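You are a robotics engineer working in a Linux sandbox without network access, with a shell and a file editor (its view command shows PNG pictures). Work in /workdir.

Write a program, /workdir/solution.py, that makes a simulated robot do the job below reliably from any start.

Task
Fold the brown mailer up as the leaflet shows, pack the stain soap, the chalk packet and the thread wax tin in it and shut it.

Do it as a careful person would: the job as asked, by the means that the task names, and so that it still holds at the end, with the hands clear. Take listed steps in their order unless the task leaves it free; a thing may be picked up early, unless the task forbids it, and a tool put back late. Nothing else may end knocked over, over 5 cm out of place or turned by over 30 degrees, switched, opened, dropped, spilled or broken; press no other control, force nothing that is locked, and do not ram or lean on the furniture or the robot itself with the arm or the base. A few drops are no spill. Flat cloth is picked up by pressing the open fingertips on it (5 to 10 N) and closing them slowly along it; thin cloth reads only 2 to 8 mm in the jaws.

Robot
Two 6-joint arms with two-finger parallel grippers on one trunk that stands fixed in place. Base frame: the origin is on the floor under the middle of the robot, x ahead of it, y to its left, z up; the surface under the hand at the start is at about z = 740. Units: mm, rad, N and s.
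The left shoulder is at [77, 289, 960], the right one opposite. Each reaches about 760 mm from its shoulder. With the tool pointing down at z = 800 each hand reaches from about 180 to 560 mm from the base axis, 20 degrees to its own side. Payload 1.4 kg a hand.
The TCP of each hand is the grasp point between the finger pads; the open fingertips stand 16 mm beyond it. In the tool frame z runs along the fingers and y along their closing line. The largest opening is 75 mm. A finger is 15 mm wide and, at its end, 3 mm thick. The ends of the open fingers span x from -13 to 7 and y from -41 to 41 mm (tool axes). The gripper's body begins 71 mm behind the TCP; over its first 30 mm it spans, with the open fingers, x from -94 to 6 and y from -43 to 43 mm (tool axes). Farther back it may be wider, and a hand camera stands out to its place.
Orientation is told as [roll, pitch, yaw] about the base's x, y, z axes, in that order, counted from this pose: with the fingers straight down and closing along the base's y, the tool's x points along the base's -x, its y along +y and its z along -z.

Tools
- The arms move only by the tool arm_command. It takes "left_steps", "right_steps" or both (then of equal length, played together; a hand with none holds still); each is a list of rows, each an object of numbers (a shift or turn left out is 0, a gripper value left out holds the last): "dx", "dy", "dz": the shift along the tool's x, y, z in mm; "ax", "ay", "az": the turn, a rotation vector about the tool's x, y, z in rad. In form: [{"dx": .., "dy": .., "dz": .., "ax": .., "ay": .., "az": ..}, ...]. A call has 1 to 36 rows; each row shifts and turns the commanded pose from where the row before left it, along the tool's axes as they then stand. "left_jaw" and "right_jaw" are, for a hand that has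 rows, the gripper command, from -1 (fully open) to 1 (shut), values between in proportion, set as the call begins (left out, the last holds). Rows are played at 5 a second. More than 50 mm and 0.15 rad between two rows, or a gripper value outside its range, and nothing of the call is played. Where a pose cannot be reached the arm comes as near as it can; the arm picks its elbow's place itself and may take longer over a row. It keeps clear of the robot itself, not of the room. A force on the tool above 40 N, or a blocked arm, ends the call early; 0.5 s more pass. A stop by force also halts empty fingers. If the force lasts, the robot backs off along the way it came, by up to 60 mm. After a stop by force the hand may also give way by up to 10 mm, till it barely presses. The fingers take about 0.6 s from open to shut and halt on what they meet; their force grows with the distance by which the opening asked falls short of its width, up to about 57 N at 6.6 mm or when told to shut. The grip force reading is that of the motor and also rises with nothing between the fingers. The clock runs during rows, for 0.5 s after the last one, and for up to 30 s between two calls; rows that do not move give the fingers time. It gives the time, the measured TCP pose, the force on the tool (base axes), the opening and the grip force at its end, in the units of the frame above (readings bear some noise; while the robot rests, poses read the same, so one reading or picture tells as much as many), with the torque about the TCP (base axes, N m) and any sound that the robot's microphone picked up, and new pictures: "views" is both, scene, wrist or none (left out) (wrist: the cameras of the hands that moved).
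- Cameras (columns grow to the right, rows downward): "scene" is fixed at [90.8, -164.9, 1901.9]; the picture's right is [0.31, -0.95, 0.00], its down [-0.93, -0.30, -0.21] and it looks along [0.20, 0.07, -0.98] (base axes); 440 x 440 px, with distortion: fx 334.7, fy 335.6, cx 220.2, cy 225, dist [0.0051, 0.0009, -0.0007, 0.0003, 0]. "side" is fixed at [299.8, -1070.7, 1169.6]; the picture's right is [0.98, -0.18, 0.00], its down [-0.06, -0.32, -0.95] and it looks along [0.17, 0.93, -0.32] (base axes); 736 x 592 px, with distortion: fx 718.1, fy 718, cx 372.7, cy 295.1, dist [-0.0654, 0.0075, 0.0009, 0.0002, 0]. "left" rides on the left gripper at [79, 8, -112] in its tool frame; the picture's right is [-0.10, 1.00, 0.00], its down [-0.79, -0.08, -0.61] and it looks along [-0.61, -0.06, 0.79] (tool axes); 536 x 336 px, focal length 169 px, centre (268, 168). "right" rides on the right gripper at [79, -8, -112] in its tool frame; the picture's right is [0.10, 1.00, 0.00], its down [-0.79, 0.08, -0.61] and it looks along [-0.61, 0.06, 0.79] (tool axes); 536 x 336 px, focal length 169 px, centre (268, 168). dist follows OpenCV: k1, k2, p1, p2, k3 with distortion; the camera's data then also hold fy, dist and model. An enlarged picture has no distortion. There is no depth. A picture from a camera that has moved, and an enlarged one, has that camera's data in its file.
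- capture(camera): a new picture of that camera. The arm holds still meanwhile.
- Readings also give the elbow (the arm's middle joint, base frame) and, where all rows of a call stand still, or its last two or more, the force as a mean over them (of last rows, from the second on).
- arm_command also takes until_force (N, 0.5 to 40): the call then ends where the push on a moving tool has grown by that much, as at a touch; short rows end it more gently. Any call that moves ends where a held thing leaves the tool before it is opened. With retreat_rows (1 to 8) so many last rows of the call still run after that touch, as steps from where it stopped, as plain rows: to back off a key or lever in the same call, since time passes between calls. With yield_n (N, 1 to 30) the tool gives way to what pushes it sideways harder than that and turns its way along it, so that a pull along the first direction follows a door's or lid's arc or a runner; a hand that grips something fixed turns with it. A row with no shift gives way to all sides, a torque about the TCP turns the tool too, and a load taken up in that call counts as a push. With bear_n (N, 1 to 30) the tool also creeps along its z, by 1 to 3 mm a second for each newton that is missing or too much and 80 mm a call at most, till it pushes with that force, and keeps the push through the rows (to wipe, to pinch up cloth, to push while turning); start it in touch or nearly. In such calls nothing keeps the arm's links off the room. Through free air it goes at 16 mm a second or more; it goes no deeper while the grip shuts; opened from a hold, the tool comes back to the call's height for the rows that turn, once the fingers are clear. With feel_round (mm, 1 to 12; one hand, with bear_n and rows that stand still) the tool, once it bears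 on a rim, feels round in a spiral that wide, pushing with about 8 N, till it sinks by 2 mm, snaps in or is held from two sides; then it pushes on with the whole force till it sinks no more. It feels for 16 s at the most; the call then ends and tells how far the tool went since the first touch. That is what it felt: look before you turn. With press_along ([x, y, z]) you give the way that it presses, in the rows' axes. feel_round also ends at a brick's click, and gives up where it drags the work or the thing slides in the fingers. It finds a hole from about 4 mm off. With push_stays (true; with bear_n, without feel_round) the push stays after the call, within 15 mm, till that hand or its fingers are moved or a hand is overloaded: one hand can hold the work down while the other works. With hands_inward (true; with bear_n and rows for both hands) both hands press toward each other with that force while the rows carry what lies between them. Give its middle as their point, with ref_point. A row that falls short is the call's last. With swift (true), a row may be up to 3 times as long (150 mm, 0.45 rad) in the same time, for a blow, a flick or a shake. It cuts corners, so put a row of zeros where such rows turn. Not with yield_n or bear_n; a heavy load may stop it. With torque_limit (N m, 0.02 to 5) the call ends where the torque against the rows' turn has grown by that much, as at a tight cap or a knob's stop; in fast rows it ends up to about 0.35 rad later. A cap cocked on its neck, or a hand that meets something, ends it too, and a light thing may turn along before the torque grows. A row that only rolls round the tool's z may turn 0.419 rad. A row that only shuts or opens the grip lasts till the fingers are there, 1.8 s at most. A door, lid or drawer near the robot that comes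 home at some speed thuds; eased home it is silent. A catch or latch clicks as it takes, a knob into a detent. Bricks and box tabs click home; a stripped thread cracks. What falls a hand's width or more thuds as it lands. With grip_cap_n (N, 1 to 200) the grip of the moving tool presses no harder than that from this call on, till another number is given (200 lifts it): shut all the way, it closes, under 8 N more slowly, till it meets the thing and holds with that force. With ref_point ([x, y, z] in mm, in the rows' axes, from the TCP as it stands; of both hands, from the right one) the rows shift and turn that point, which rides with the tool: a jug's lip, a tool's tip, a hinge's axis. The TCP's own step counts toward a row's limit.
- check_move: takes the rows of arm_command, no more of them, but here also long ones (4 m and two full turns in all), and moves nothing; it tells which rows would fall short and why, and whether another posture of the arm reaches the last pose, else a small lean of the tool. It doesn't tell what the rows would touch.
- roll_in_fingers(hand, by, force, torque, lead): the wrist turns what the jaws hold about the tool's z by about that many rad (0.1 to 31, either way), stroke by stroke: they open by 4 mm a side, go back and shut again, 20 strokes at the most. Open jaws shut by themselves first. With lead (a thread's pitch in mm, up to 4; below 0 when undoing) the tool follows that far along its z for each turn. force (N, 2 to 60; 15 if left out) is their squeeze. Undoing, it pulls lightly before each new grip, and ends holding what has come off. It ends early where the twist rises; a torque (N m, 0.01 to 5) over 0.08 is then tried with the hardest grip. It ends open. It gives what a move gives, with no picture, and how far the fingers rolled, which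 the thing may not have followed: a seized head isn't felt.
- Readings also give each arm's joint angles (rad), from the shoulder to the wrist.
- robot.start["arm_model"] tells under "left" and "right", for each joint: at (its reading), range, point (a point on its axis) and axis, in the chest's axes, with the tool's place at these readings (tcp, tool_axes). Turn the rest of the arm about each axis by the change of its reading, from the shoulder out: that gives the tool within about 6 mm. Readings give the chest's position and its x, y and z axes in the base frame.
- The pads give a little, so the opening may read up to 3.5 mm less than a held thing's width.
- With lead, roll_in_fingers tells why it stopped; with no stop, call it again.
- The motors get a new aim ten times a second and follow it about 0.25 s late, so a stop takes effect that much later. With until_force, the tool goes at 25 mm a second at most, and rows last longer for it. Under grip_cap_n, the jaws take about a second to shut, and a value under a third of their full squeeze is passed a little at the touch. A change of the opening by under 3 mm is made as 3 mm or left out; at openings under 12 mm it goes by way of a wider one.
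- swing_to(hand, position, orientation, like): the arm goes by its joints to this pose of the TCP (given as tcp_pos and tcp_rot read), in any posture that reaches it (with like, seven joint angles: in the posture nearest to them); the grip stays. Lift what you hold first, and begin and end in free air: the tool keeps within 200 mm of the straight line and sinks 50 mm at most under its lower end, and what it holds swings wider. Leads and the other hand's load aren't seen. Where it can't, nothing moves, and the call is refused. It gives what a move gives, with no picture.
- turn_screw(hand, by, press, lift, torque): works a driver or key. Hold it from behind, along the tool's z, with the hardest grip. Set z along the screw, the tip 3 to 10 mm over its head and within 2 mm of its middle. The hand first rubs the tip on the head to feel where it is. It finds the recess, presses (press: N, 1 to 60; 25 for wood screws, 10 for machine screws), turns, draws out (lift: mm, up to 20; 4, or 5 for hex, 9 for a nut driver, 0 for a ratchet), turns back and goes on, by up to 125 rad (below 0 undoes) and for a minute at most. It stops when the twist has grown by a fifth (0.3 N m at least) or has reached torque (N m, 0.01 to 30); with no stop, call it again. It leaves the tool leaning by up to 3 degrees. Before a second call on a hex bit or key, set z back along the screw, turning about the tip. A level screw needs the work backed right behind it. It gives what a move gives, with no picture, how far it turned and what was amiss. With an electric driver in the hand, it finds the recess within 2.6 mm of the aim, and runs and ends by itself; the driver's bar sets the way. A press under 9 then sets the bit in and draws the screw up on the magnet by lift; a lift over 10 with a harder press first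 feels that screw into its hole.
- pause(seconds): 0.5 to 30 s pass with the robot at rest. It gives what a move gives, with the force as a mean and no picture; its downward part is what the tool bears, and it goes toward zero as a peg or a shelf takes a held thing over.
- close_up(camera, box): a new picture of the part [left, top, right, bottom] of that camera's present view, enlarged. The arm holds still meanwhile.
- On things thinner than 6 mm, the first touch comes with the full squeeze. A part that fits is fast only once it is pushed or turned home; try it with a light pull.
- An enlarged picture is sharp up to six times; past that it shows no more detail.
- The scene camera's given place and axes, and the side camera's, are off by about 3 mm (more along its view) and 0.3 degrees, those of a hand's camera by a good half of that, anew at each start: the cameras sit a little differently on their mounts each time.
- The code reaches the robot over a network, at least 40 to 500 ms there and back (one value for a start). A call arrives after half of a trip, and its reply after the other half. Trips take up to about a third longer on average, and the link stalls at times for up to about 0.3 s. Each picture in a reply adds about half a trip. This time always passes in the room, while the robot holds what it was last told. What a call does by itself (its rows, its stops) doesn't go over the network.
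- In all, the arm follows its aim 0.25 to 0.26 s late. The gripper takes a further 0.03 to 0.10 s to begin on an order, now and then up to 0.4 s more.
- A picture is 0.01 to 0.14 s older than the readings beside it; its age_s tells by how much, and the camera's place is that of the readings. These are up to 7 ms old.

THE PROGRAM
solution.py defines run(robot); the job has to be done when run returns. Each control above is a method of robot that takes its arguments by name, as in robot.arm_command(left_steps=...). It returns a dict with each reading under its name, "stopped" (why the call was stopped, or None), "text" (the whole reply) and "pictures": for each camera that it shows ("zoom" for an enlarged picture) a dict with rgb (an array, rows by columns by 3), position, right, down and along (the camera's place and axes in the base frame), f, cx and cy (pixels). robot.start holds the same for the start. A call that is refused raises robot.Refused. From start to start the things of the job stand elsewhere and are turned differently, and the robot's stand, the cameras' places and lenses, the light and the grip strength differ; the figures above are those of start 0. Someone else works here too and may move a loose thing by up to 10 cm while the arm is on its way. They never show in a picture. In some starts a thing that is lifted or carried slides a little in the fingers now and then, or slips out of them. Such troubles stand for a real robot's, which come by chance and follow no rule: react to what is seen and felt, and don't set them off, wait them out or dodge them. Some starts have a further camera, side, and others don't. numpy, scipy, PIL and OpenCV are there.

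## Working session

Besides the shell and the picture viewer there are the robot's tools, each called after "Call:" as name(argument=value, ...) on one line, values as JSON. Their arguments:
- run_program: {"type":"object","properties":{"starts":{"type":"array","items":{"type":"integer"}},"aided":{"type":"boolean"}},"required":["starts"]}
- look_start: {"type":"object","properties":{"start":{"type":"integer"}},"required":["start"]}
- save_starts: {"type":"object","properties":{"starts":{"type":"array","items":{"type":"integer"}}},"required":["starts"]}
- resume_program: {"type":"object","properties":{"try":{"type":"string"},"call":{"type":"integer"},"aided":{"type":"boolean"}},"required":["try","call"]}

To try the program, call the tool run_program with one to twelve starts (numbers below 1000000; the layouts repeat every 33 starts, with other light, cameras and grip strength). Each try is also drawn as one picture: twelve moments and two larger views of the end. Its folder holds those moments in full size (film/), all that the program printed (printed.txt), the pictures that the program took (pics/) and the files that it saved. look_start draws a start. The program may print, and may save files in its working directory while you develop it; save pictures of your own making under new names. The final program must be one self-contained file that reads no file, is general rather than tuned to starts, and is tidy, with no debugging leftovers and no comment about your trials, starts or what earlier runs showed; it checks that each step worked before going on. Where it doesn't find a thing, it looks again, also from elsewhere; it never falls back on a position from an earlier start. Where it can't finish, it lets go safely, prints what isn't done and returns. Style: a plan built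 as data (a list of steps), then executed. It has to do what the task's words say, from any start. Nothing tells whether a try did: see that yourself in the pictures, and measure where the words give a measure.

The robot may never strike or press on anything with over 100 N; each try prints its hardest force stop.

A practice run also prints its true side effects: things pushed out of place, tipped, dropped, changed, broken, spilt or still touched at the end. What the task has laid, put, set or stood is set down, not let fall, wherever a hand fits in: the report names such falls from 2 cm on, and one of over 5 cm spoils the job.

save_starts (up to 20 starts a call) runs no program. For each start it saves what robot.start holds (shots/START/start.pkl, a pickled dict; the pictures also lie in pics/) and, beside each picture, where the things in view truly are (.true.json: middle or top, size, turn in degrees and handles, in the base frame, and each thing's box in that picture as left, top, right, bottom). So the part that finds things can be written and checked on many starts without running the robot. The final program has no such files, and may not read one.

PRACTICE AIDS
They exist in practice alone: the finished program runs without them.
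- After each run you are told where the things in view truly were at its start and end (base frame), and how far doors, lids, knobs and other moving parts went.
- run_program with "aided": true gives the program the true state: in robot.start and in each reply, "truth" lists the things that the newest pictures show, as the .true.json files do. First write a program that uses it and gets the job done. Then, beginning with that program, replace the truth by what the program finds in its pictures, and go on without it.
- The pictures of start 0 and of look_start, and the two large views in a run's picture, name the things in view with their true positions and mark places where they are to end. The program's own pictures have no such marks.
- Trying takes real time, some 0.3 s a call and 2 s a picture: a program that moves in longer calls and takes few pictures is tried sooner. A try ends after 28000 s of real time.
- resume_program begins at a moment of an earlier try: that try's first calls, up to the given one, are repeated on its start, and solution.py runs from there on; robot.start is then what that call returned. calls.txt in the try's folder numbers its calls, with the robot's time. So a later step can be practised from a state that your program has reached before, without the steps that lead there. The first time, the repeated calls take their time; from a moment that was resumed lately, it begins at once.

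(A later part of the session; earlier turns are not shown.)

```bash
cd /workdir && cp -r src old/src_118 && wc -l src/*.py && cat src/70_fold.py
```

```text
  110 src/10_base.py
   83 src/20_mailer.py
   21 src/25_items.py
  189 src/30_vision.py
   84 src/32_shape.py
   64 src/35_find.py
  319 src/40_arm.py
  330 src/50_job.py
  202 src/60_items.py
  433 src/70_fold.py
   26 src/80_plan.py
   35 src/90_run.py
 1896 total


# ---- folding. A crease keeps about six tenths of the angle that it is bent to, so each is bent well beyond its aim.

def crease_back(work):
    """Hold the back wall down and tip the floor up. On this long lever a fingertip's friction is enough to start it."""
    body, hand, x, finger, first = work.body, "right", 42, vec(0, -28, 0), work.shape["back"]

    def steep(floor):
        return pointing(0, 7 - floor / 4, -X)

    def edge(floor, across, inward, off=0):
        angles = {"floor": floor, "front": min(floor / 3, 5)}
        return work.against("front", (x, -131 - off, 0), angles, steep(floor), finger, across, inward)

    def face(floor, across=0, inward=0, depth=24):
        lean, = along(floor, [(20, 30), (100, 55)])
        bend = np.radians(min(floor + lean - 85, 0))
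        spot = (x, depth * np.cos(bend) - 130.5, depth * np.sin(bend))
        return work.against("front", spot, {"floor": floor, "front": min(floor / 3, 6)}, pointing(0, lean, -X), finger, across, inward)

    work.hold("left", (-20, 88), pointing(25, -38, -X), 15)
    body.travel({hand: [face(first, depth=-20).shifted(70 * Z)]}, jaws={hand: 56})
    if first < 6 and work.catch(hand, (x, -130.5), Y, steep(0), finger):
        body.move({hand: [edge(0, -4, 7), edge(1, 0, 7), edge(4, 0.7, 7), edge(12, 1.4, 6.5), edge(30, 1.6, 6)]}, 8)
        body.move({hand: [edge(30, 0, 1), edge(15, 0, 0, 5), edge(3, 0, 0, 15)]}, 12)
    body.move({hand: [face(first - 2, depth=-20), face(first - 2, -1, depth=0), face(first - 2, -1, 2), face(first + 4, 0.5, 2)]}, 6)
    body.move({hand: [face(a, 1.6, 0.5) for a in spaced(first + 10, 108, 7)]}, 15)
    body.robot.pause(seconds=15)
    body.move({hand: [face(a) for a in range(102, 41, -6)] + [face(42, depth=-30).shifted(20 * Z)]})
    work.shape.update(floor=58, back=58)
    work.withdraw("left")


def crease_front(work):
    """Pinch the front wall in the air and turn it upright, so that the table bends the floor towards it."""
    if work.shape["floor"] + work.shape["front"] < 35:
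        crease_back(work)
        work.look()
    body, hand, floor, first = work.body, "right", work.shape["floor"], work.shape["front"]

    def pinch(floor, front, back=0, force=0):
        r = turn(X, 90 - floor - front) @ pointing(32, 0, -X)
        return work.tip(work.panel("front", {"floor": floor, "front": front})((48, -104, 1.5)) - back * r[:, 2], r, force=-force * Z)

    body.travel({hand: [pinch(floor, first, 80)]}, jaws={hand: 60})
    body.follow(hand, [pinch(floor, first, back) for back in (45, 15, 0)], 15)
    work.pinch(hand, "front wall")
    body.move({hand: [pinch(floor * (1 - t), first + (85 - first) * t, force=7 * t) for t in spaced(0, 1, 0.1)]
               + [pinch(0, 104, force=7)]}, 10)
    body.robot.pause(seconds=5)
    body.move({hand: [pinch(0, 60, force=2)]}, 10)
    work.shape.update(floor=0, front=58)
    work.withdraw(hand, 70, 50)


def fold_front(work):
    """Bend the raised front wall far over."""
    body, hand, finger, first = work.body, "right", vec(0, -20, 0), work.shape["front"]

    def face(angle, across=0, inward=0, off=0):
        r = pointing(-8, np.interp(angle, (45, 85), (40, 25)), -X)
        return work.against("front", (42, -116, -off), {"front": angle}, r, finger, across, inward)

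    start = face(first, off=14)
    work.hold("left", (-12, 16), pointing(14, -25, -X), 18)
    body.travel({hand: [start.shifted(-70 * start.pose.r[:, 2])]}, jaws={hand: 40})
    body.follow(hand, [start, face(first, off=4)] + [face(a, min(4.3, (a - first) / 8), 1.5) for a in spaced(first + 8, 148, 10)], 8)
    body.robot.pause(seconds=15)
    body.move({hand: [face(a) for a in range(140, 59, -10)]}, 10)
    work.shape["front"] = 83
    for h in (hand, "left"):
        work.withdraw(h)


def fold_back(work):
    """Bend the raised back wall far over. The fingertips begin on the lid and slide down to the wall, so as not to bend the lid."""
    body, hand, first, lid = work.body, "left", work.shape["back"], work.shape["lid"]

    def face(back, across=0, inward=0, off=2, height=36):
        r = pointing(*along(back + lid, [(60, 46, -56), (150, 24, -22)]), -X)
        angles = {"back": back, "lid": lid + max(height, 0) * across / 18}
        return work.against("lid" if height > 0 else "back", (20, 130 + height, -off), angles, r, across=across, inward=inward)

    work.hold("right", (218, 0), pointing(0, 40, -Y), 15)
    body.travel({hand: [work.tip((-160, 320, 190), pointing(40, -20, -X)), work.tip((-10, 250, 110), pointing(50, -48, -X))]},
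                jaws={hand: 0})
    body.move({hand: [face(first - 10, off=25, height=45), face(first - 5, off=8)]}, 30)
    body.move({hand: [face(a, np.interp(a - first, (0, 40), (0.5, 2.7)), 1) for a in spaced(first, 110, 10)]}, 10)
    body.follow(hand, [face(a, across, 1.5, height=height) for a, across, height in
                       ((118, 2.8, 24), (127, 3.2, 12), (135, 3.8, 2), (142, 4.4, -4), (147, 5, -5))])
    body.robot.pause(seconds=15)
    body.move({hand: [face(a, height=np.interp(a, (100, 150), (36, -5))) for a in range(140, 69, -10)]
               + [face(70, off=30, height=40), work.tip((-30, 230, 140), pointing(45, -38, -X))]}, 20)
    work.shape["back"] = 85
    body.travel({hand: [work.tip((-200, 260, 200), pointing(25, -5, -X))]})
    work.withdraw("right")


def shift_mailer(work, goal):
    """Take the mailer by its front wall and slide it to a place, unless it stands there."""
    if close_to(work.box, goal, 25, 8):
        return
    body, path, first = work.body, slide_path(work.box, goal, wrap(goal.yaw - work.box.yaw)), work.shape["front"]
    for front, lean, hand in product((np.clip(87, first, first + 15), first, first + 18), (12, 25, 38, 0, -15), HANDS):
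        s = side(hand)
        spot = work.panel("front", {"front": (first + front) / 2})((45 * s, -100, 1.5))
        grip = Pose(spot, turn(X, 90 - front) @ pointing(lean, 0, -X))
        over = grip * Pose(-90 * Z)
        gate = natural(hand, work.box((205 * s, -20, 215)))
        way_in = [gate] * int(work.where(hand)[1] > -40) + [work.box * over]
        way_out = goal * Pose((170 * s, -85, 150), grip.r)
        if min(map(work.arms[hand].slack, way_in + [box * grip for box in path[::3]] + [goal * over, way_out])) > 5:
            break
    else:
        raise Failed("the mailer's front wall is out of reach")
    work.park(ASIDE, [other(hand)])
    body.travel({hand: map(Waypoint, way_in)}, jaws={hand: 50})
    body.follow(hand, [Waypoint(work.box * grip * Pose(-back * Z)) for back in (45, 15, 0)], 15)
    work.pinch(hand, "front wall", rest=5, grip_cap_n=25)
    body.move({hand: [Waypoint(box * grip, -2 * Z) for box in path]}, 12)
    work.box = goal
    work.withdraw(hand, 70, 44)
    body.move({hand: [Waypoint(way_out)]})
    work.look()
    if not close_to(work.box, goal, 22, 6):
        raise Failed("the mailer has not come to its place")


def place_askew(work):
    goal = raising_place(work.table)
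    if work.shape["front"] > RAISED[0]:
        shift_mailer(work, goal)
    elif work.shape["floor"] < FLAT[1] and not close_to(work.box, goal, 25, 8):
        slide_blank(work)


def place_square(work):
    if not work.latched or work.shape["lid"] < 20:
        shift_mailer(work, working_place(work.table))


EAR_IN = (76, 104)
# an ear's angle, and the hand's lean and camera for it
EAR_HANDS = {"back": [(-6, -48, -2, -80), (35, -48, 15, -105), (80, -46, 32, -130), (145, -45, 40, -150)],
             "front": [(-6, -28, 24, -160), (35, -30, 22, -165), (80, -35, 12, -160), (145, -42, 2, -168)]}


def fold_ear(work, hand, wall):
    """Sweep an ear in, pushing low down so that its wall is not tipped."""
    body, s, name = work.body, side(hand), f"{hand} {wall} ear"
    spot = (144 * s, 75.5) if wall == "back" else (147 * s, -75.5)

    def face(angle, across=0, off=6):
        return work.against(name, (*spot, -off), {name: angle}, leaning(hand, *along(angle, EAR_HANDS[wall])), across=across)

    first = work.shape[name]
    start = face(first, off=20)
    body.move({hand: [start.shifted(work.box.r @ (50 * s, 0, 25))]}, 40, jaws={hand: 0})
    body.follow(hand, [start, face(first, off=13), face(first, 0.3)]
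                + [face(a, np.interp(a, (40, 110), (1.2, 1.6))) for a in spaced(first + 12, 150, 10.5)])
    body.robot.pause(seconds=6)
    end = face(75, off=22)
    body.move({hand: [face(a) for a in range(150, 79, -10)] + [end, end.shifted(-50 * end.pose.r[:, 2])]}, 15)
    work.shape[name] = 89


def fold_ears(work, hand):
    s, holder = side(hand), other(hand)
    gates = {"back": work.tip((260 * s, -20, 120), leaning(hand, -40, 0)),
             "front": work.tip((200 * s, -90, 120), leaning(hand, -25, 22, -150))}
    walls = [wall for wall in gates if work.shape[f"{hand} {wall} ear"] < EAR_IN[0]]
    if not walls:
        return
    if holder in work.latched:
        work.pinch_front(holder, 19)
    else:
        work.hold(holder, (-155 * s, -10), leaning(hand, 31, 7, -60))
    for wall in walls:
        work.body.travel({hand: [gates[wall]]}, jaws={hand: 0})
        fold_ear(work, hand, wall)
    work.body.travel({hand: [work.tip((260 * s, -20, 140), leaning(hand, -31, 7, -120))]})
    work.withdraw(holder, opening=44 * (holder in work.latched))


def stand_back_wall(work, hand):
    """Stand the back wall upright by pressing one of its ears down. Returns the way out again."""
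    body, s, slant, first = work.body, side(hand), leaning(hand, -22, 28, -170), work.shape["back"]

    def ear(back, force=0, above=0):
        return work.tip(work.panel(f"{hand} back ear", {"back": back})((141 * s, 121 + above, 1.5)), slant, force=-force * Z)

    gate = work.tip((190 * s, -20, 130), slant)
    body.travel({hand: [gate, ear(first, above=35)]}, jaws={hand: 0})
    body.follow(hand, [ear(first, above=20), ear(first, above=10)])
    body.move({hand: [ear(first)] + [ear(92, force) for force in range(1, 15)]}, 1.5, rest=1)
    work.shape["back"] = 87
    return {hand: [ear(90), ear(90, above=25), gate]}


def curl_flap(work, hand):
    """Lift a side flap by its edge, get the fingertips under it and raise it till it arches over the ears."""
    body, s = work.body, side(hand)
    finger, steep, low = vec(0, -20 * s, 0), leaning(hand, -10, 3), leaning(hand, -38, 5)

    def flap(outer, curl):
        return {f"{hand} outer": outer, f"{hand} top": curl / 2, f"{hand} inner": curl / 2}

    def edge(outer, curl, across, inward, off=0):
        return work.against(f"{hand} inner", (s * (246 + off), -8, 0), flap(outer, curl), steep, finger, across, inward)

    def face(outer, curl, opening):
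        x, y, *lean = along(outer + curl, [(30, 234, -10, -38, 7), (60, 229, -10, -36, 15), (130, 222, 12, -42, 42)])
        return work.against(f"{hand} inner", (x * s, y, outer / 10 - 12), flap(outer, curl), leaning(hand, *lean),
                            (0, s * opening / 2, 0), 1.4)

    body.travel({hand: [work.tip((270 * s, -8, 70), steep, finger)]}, jaws={hand: 40})
    if work.panel(f"{hand} inner")((246 * s, 0, 0))[2] < 15 and work.catch(hand, (246 * s, -8), -s * X, steep, finger):
        body.move({hand: [edge(0, 0, -4, 8), edge(0, 0, -1, 8)]})
        body.move({hand: [edge(*row) for row in ((1, 2, 0.5, 7), (3, 6, 1, 7), (6, 12, 1.3, 6.5), (9, 22, 1.5, 6),
                                                 (11, 35, 1.5, 5.5), (12, 50, 1.5, 5))]}, 4)
        body.move({hand: [edge(12, 50, 0, 1.5), edge(7, 36, 0, 0.5, 3), edge(3, 22, 0, 0, 10), edge(0, 15, 0, 0, 25)]}, 10)
    body.move({hand: [work.tip((275 * s, -10, 15), low)]}, 15, jaws={hand: 0})
    body.follow(hand, [work.tip((255 * s, -10, 5), low), work.tip((238 * s, -10, 5), low, force=-s * X)])
    for row in ((8, 22, 0), (18, 28, 0), (30, 33, 15), (45, 36, 32), (60, 38, 48), (75, 40, 60)):
        body.follow(hand, [face(*row)], jaws={hand: row[2]})


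# the inner fingertip's place, the opening, the hand's lean and its push while it rolls a flap down
ROLL = [(77, 108, 60, -48, 1), (66, 105, 60, -43, 2), (59, 98, 60, -34, 3), (55, 88, 59, -27, 4), (54, 74, 57, -21, 4.5),
        (57, 59, 52, -16, 4.5), (63, 46, 45, -10, 3.5), (64, 34, 44, -4, 2), (66, 27, 41, -2, 2)]


def roll_side(work, hand):
    """Curl a side flap over the ears, squeeze it shut low down and press its tabs home with the palm.

    The tabs go home only while the back wall stands between about 85 and 91 degrees. Till one side is latched, the other
    hand therefore takes that wall slowly through this range while the palm presses.
    """
    body, s, arm, helper = work.body, side(hand), work.arms[hand], other(hand)

    def astride(x, z, opening, lean=0, force=0):
        return work.tip((s * x, 15, z), leaning(hand, lean, 43), (0, s * opening / 2, 0), -force * Z)

    def palm(force):
        return work.tip((100 * s, -47, 76), leaning(hand, 0, 43), (6, 0, -87), -force * Z)

    def squeeze():
        body.move({hand: [astride(78, 27, 28)]}, jaws={hand: 28}, rest=2)
        body.move({hand: [astride(94, 23, 9)]}, 6, jaws={hand: 0}, rest=5)
        if not 6 < arm.width < 12:
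            raise Failed(f"the {hand} side wall does not fold shut")
        body.move({hand: [Waypoint(arm.pose(), -4 * Z)]}, 3, rest=1)

    def press(opening):
        body.grip(hand, opening, rest=5)
        body.move({hand: [palm(6), palm(19)]}, 6, rest=8)

    raised = work.shape[f"{hand} outer"] > 30
    if not raised:
        fold_ears(work, hand)
    if not work.latched:
        body.move(stand_back_wall(work, helper))
    work.pinch_front(helper, 19)
    if raised:
        body.travel({hand: [astride(220, 150, 60, -45), astride(200, 88, 60, -56)]}, jaws={hand: 60})
        body.follow(hand, [astride(x, z, 60, -56) for x, z in ((178, 86), (156, 87), (136, 91), (116, 97), (96, 103))])
    else:
        curl_flap(work, hand)
    work.shape.update({f"{hand} outer": 50, f"{hand} top": 30, f"{hand} inner": 45})
    body.clicks = 0
    for row in ROLL:
        body.follow(hand, [astride(*row)], jaws={hand: row[2]})
        if np.linalg.norm(arm.pose().p - arm.goal.p) > 24:
            raise Failed(f"the {hand} side flap has jammed between the fingers")
    body.move({helper: [work.on_front(helper, 87, 9)]})
    squeeze()
    work.withdraw(helper, 60, 44)
    for opening in (9.6, 10.2, 9.2, 10.6, 9.8):
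        press(opening)
        way_out = None if body.clicks or work.latched else stand_back_wall(work, helper)
        if not body.clicks:
            body.move({hand: [palm(2)]})
            squeeze()
            press(opening)
        body.move({hand: [palm(2)]})
        if way_out:
            body.move(way_out)
        if body.clicks:
            work.latched.add(hand)
            body.move({hand: [palm(22)]}, jaws={hand: 14}, rest=12)
            break
    else:
        work.pinch_front(helper, 12)
        for row in ROLL[::-1]:
            body.move({hand: [astride(*row[:4])]}, 10, jaws={hand: row[2]})
        body.move({hand: [astride(150, 130, 60, -45)]}, 10)
        raise Failed(f"the {hand} side wall's tabs have not clicked home")
    work.withdraw(hand, 80, 44)


def hold_lid(work, hand, lid):
    """Pinch the lid across the tuck's crease, set it at an angle and press the mailer on the table by it."""
    body, s, first = work.body, side(hand), work.shape["lid"]

    def at(angle, back=0, force=0):
        pose = work.panel("lid", {"lid": angle})
        r = turn(X, max(angle, 2)) @ leaning(hand, -42, 0, 0)
        return work.tip(pose((s * (45 + back), 240 + back, 1.5)), r, force=-force * Z)

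    away = at(lid, 70).shifted(work.box.r @ (60 * s, -20, 0))
    body.travel({hand: [away, at(first, 68)]}, jaws={hand: 75})
    body.follow(hand, [at(first, back) for back in (55, 25, 0)], 15)
    body.move({hand: [at(lid)]}, 4, jaws={hand: 0})
    work.pinch(hand, "lid")
    body.move({hand: [at(lid, force=8)]})
    return {hand: [at(lid - 5, 68), away]}


def fold_wing(work, hand):
    """Sweep a wing in with shut fingertips, then pinch it against the lid."""
    body, s, name, lid = work.body, side(hand), f"{hand} wing", 6

    def face(angle, opening=0, force=0, off=2):
        r = pointing(-55 * s, np.interp(angle, (0, 60, 130), (6, 4, -2)), Z)
        finger = (0, -np.sign(r[1, 1]) * opening / 2, 0)
        return work.against(name, (136 * s, 202.6, -off), {name: angle, "lid": lid}, r, finger, force)

    first, gate = work.shape[name], work.tip((230 * s, 0, 170), pointing(-45 * s, 5, Z))
    start = face(first, off=22)
    way_out = hold_lid(work, other(hand), lid)
    body.travel({hand: [gate, start.shifted(work.box.r @ (50 * s, 0, 10))]}, jaws={hand: 0})
    body.follow(hand, [start, face(first, off=10), face(first, 0, 1)] + [face(a, 0, 2.5) for a in spaced(first, 75, 15)[1:]])
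    for opening in (20, 40, 58):
        body.move({hand: [face(75, opening, 2.5)]}, jaws={hand: opening})
    for angle, opening in ((90, 56), (105, 50), (120, 42), (135, 35), (150, 27)):
        body.follow(hand, [face(angle, opening, 2.5 * np.sin(np.radians(angle)))], jaws={hand: opening})
    body.move({hand: [face(166, 12, off=0)]}, jaws={hand: 12}, rest=5)
    for angle, opening in ((150, 30), (130, 44), (105, 58)):
        body.move({hand: [face(angle, opening, off=4)]}, jaws={hand: opening})
    end = face(85, 58, off=10)
    body.move({hand: [end, end.shifted(work.box.r @ (70 * s, -10, 20))]})
    work.shape.update({name: 92, "lid": 2})
    body.travel({hand: [gate]})
    body.move({other(hand): [Waypoint(work.arms[other(hand)].goal)]})
    body.grip(other(hand), 60)
    body.move(way_out)


def hold_side(work, hand):
    """Press the mailer on the table by the top of a side wall, clear of the lid's way."""
    s, r, top = side(hand), leaning(hand, -36, 5), vec(100.5 * side(hand), 0, 72)
    work.body.travel({hand: [work.tip((220 * s, -30, 170), r), work.tip(top + (25 * s, 0, 45), r)]}, jaws={hand: 0})
    for _ in range(3):
        work.body.follow(hand, [work.tip(top + height * Z, r) for height in (25, 14, 6)])
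        work.body.move({hand: [work.tip(top, r), work.tip(top, r, force=(-2.5 * s, 0, -18))]}, 5, rest=2)
        slip = work.where(hand) - top
        if slip[2] > -9:
            return
        work.withdraw(hand, 30)
        top[0] -= 4 * np.sign(slip[0])
    raise Failed(f"the {hand} hand slips off the side wall")


def fold_tuck(work, hand):
    """Pinch the tuck from above and turn it to a right angle."""
    body, first = work.body, work.shape["lid"]

    def pinch(lid, tuck, height=30, torque=0):
        pose = work.panel("tuck", {"lid": lid, "tuck": tuck})
        way = work.tip(pose((45 * side(hand), 250 + height, 1.5)), pose.r @ turn(X, -90) @ leaning(hand, -15, 0, 0))
        return Waypoint(way.pose, torque=work.box.r @ X * torque)

    astride = [pinch(first, 30, height).shifted(work.box.r @ (0, 12, 5)) for height in (100, 80, 55, 32)]
    body.travel({hand: astride[:1]})
    body.follow(hand, astride[1:])
    body.move({hand: [pinch(first, 30)]}, jaws={hand: 0})
    work.pinch(hand, "tuck")
    body.move({hand: [pinch(np.interp(t, (30, 100), (first, -20)), t, torque=250) for t in range(40, 101, 10)]})
    body.move({hand: [pinch(np.interp(t, (50, 100), (first, -20)), t) for t in range(100, 49, -10)]})
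    body.grip(hand, 40)
    body.move({hand: [pinch(first, 50, 60), pinch(first, 50, 95)]})
    work.shape.update(lid=max(first, -2), tuck=42)


# the lid's and the tuck's angles on the tuck's way inside the front wall
TUCK_IN = [(2, 50), (5, 62), (9, 74), (14, 84), (20, 92), (26, 99),
           (28, 100), (34, 105), (40, 110), (47, 114), (54, 117), (59, 117), (64, 116), (68, 113)]


def shut_lid(work, hand):
    """Bring the lid down by its tuck, steer the tuck inside the front wall with a finger each side of its crease, and press."""
    body, depth = work.body, 39
    hold_side(work, other(hand))
    body.travel({hand: [work.tip((200 * side(hand), -10, 250), leaning(hand, -20, 35, -60))]}, jaws={hand: 70})
    if work.shape["tuck"] < 30:
        fold_tuck(work, hand)
    first, bent = work.shape["lid"], work.shape["tuck"] + 6

    def push(lid, tuck, force=True, depth=depth, off=1, lean=None):
        pose = work.panel("tuck", {"lid": lid, "tuck": tuck})
        across, bend = force * np.interp(tuck, (50, 100), (0, 240)) / depth, np.radians(tuck)
        down = (force * np.interp(lid - first, (-8, 30), (30, 210)) - across * (depth + 119 * np.cos(bend))) / (119 * np.sin(bend))
        return work.tip(pose((0, 250 + depth, -off)), leaning(hand, -15, lean or 23, 0), (0, 31 * side(hand), 0),
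                        pose.r @ (0, max(down, -0.6 * across), across))

    def cage(lid, tuck):
        flap, cover = (work.panel(name, {"lid": lid, "tuck": tuck}) for name in ("tuck", "lid"))
        r = leaning(hand, -12, np.interp(lid, (26, 47, 68), (14, 22, 34)), 0)
        point, normal, closing = flap((0, 250 + depth, 0)), cover.r[:, 2], -side(hand) * r[:, 1]
        opening = (cover((0, 200, 0)) - point) @ normal / (closing @ normal)
        lever = cover.inverse()(point + opening * closing)[1] - 130.6
        force = 200 / depth * (flap.r[:, 2] - normal * 119 * np.cos(np.radians(tuck)) / lever)
        return work.tip(point, r, (0, side(hand) * opening / 2, 0), force), opening

    def top(lid, opening, lean, force):
        return work.against("lid", (0, 217, 0), {"lid": lid}, leaning(hand, -12, lean, 0), (0, -side(hand) * opening / 2, 0), force)

    if first < 66:
        body.travel({hand: [push(first, bent, False, 80, 16 + first, 38)]}, jaws={hand: 60})
        body.follow(hand, [push(first, bent, False, *row) for row in ((60, 16, 33), (depth, 13, 26), (depth, 5))]
                    + [push(max(lid, first + lid / 8), max(tuck, bent)) for lid, tuck in TUCK_IN[:6]])
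        for waypoint, opening in [cage(lid, tuck) for lid, tuck in TUCK_IN[6:] if lid > first + 3]:
            body.follow(hand, [waypoint], jaws={hand: opening})
        for row in ((69, 44, 30, 3.5), (70, 54, 22, 3.5), (71, 66, 20, 4)):
            body.move({hand: [top(*row)]}, jaws={hand: row[1]})
    else:
        body.travel({hand: [top(first, 66, 20, 0).shifted(50 * Z)]}, jaws={hand: 66})
    body.follow(hand, [top(lid, 66, 20, 4.5) for lid in (76, 81, 86, 90)])
    body.move({hand: [top(90, 66, 20, 10)]}, rest=3)
    work.shape.update(lid=90, tuck=90)
    for h in (hand, other(hand)):
        work.withdraw(h, 70)
```

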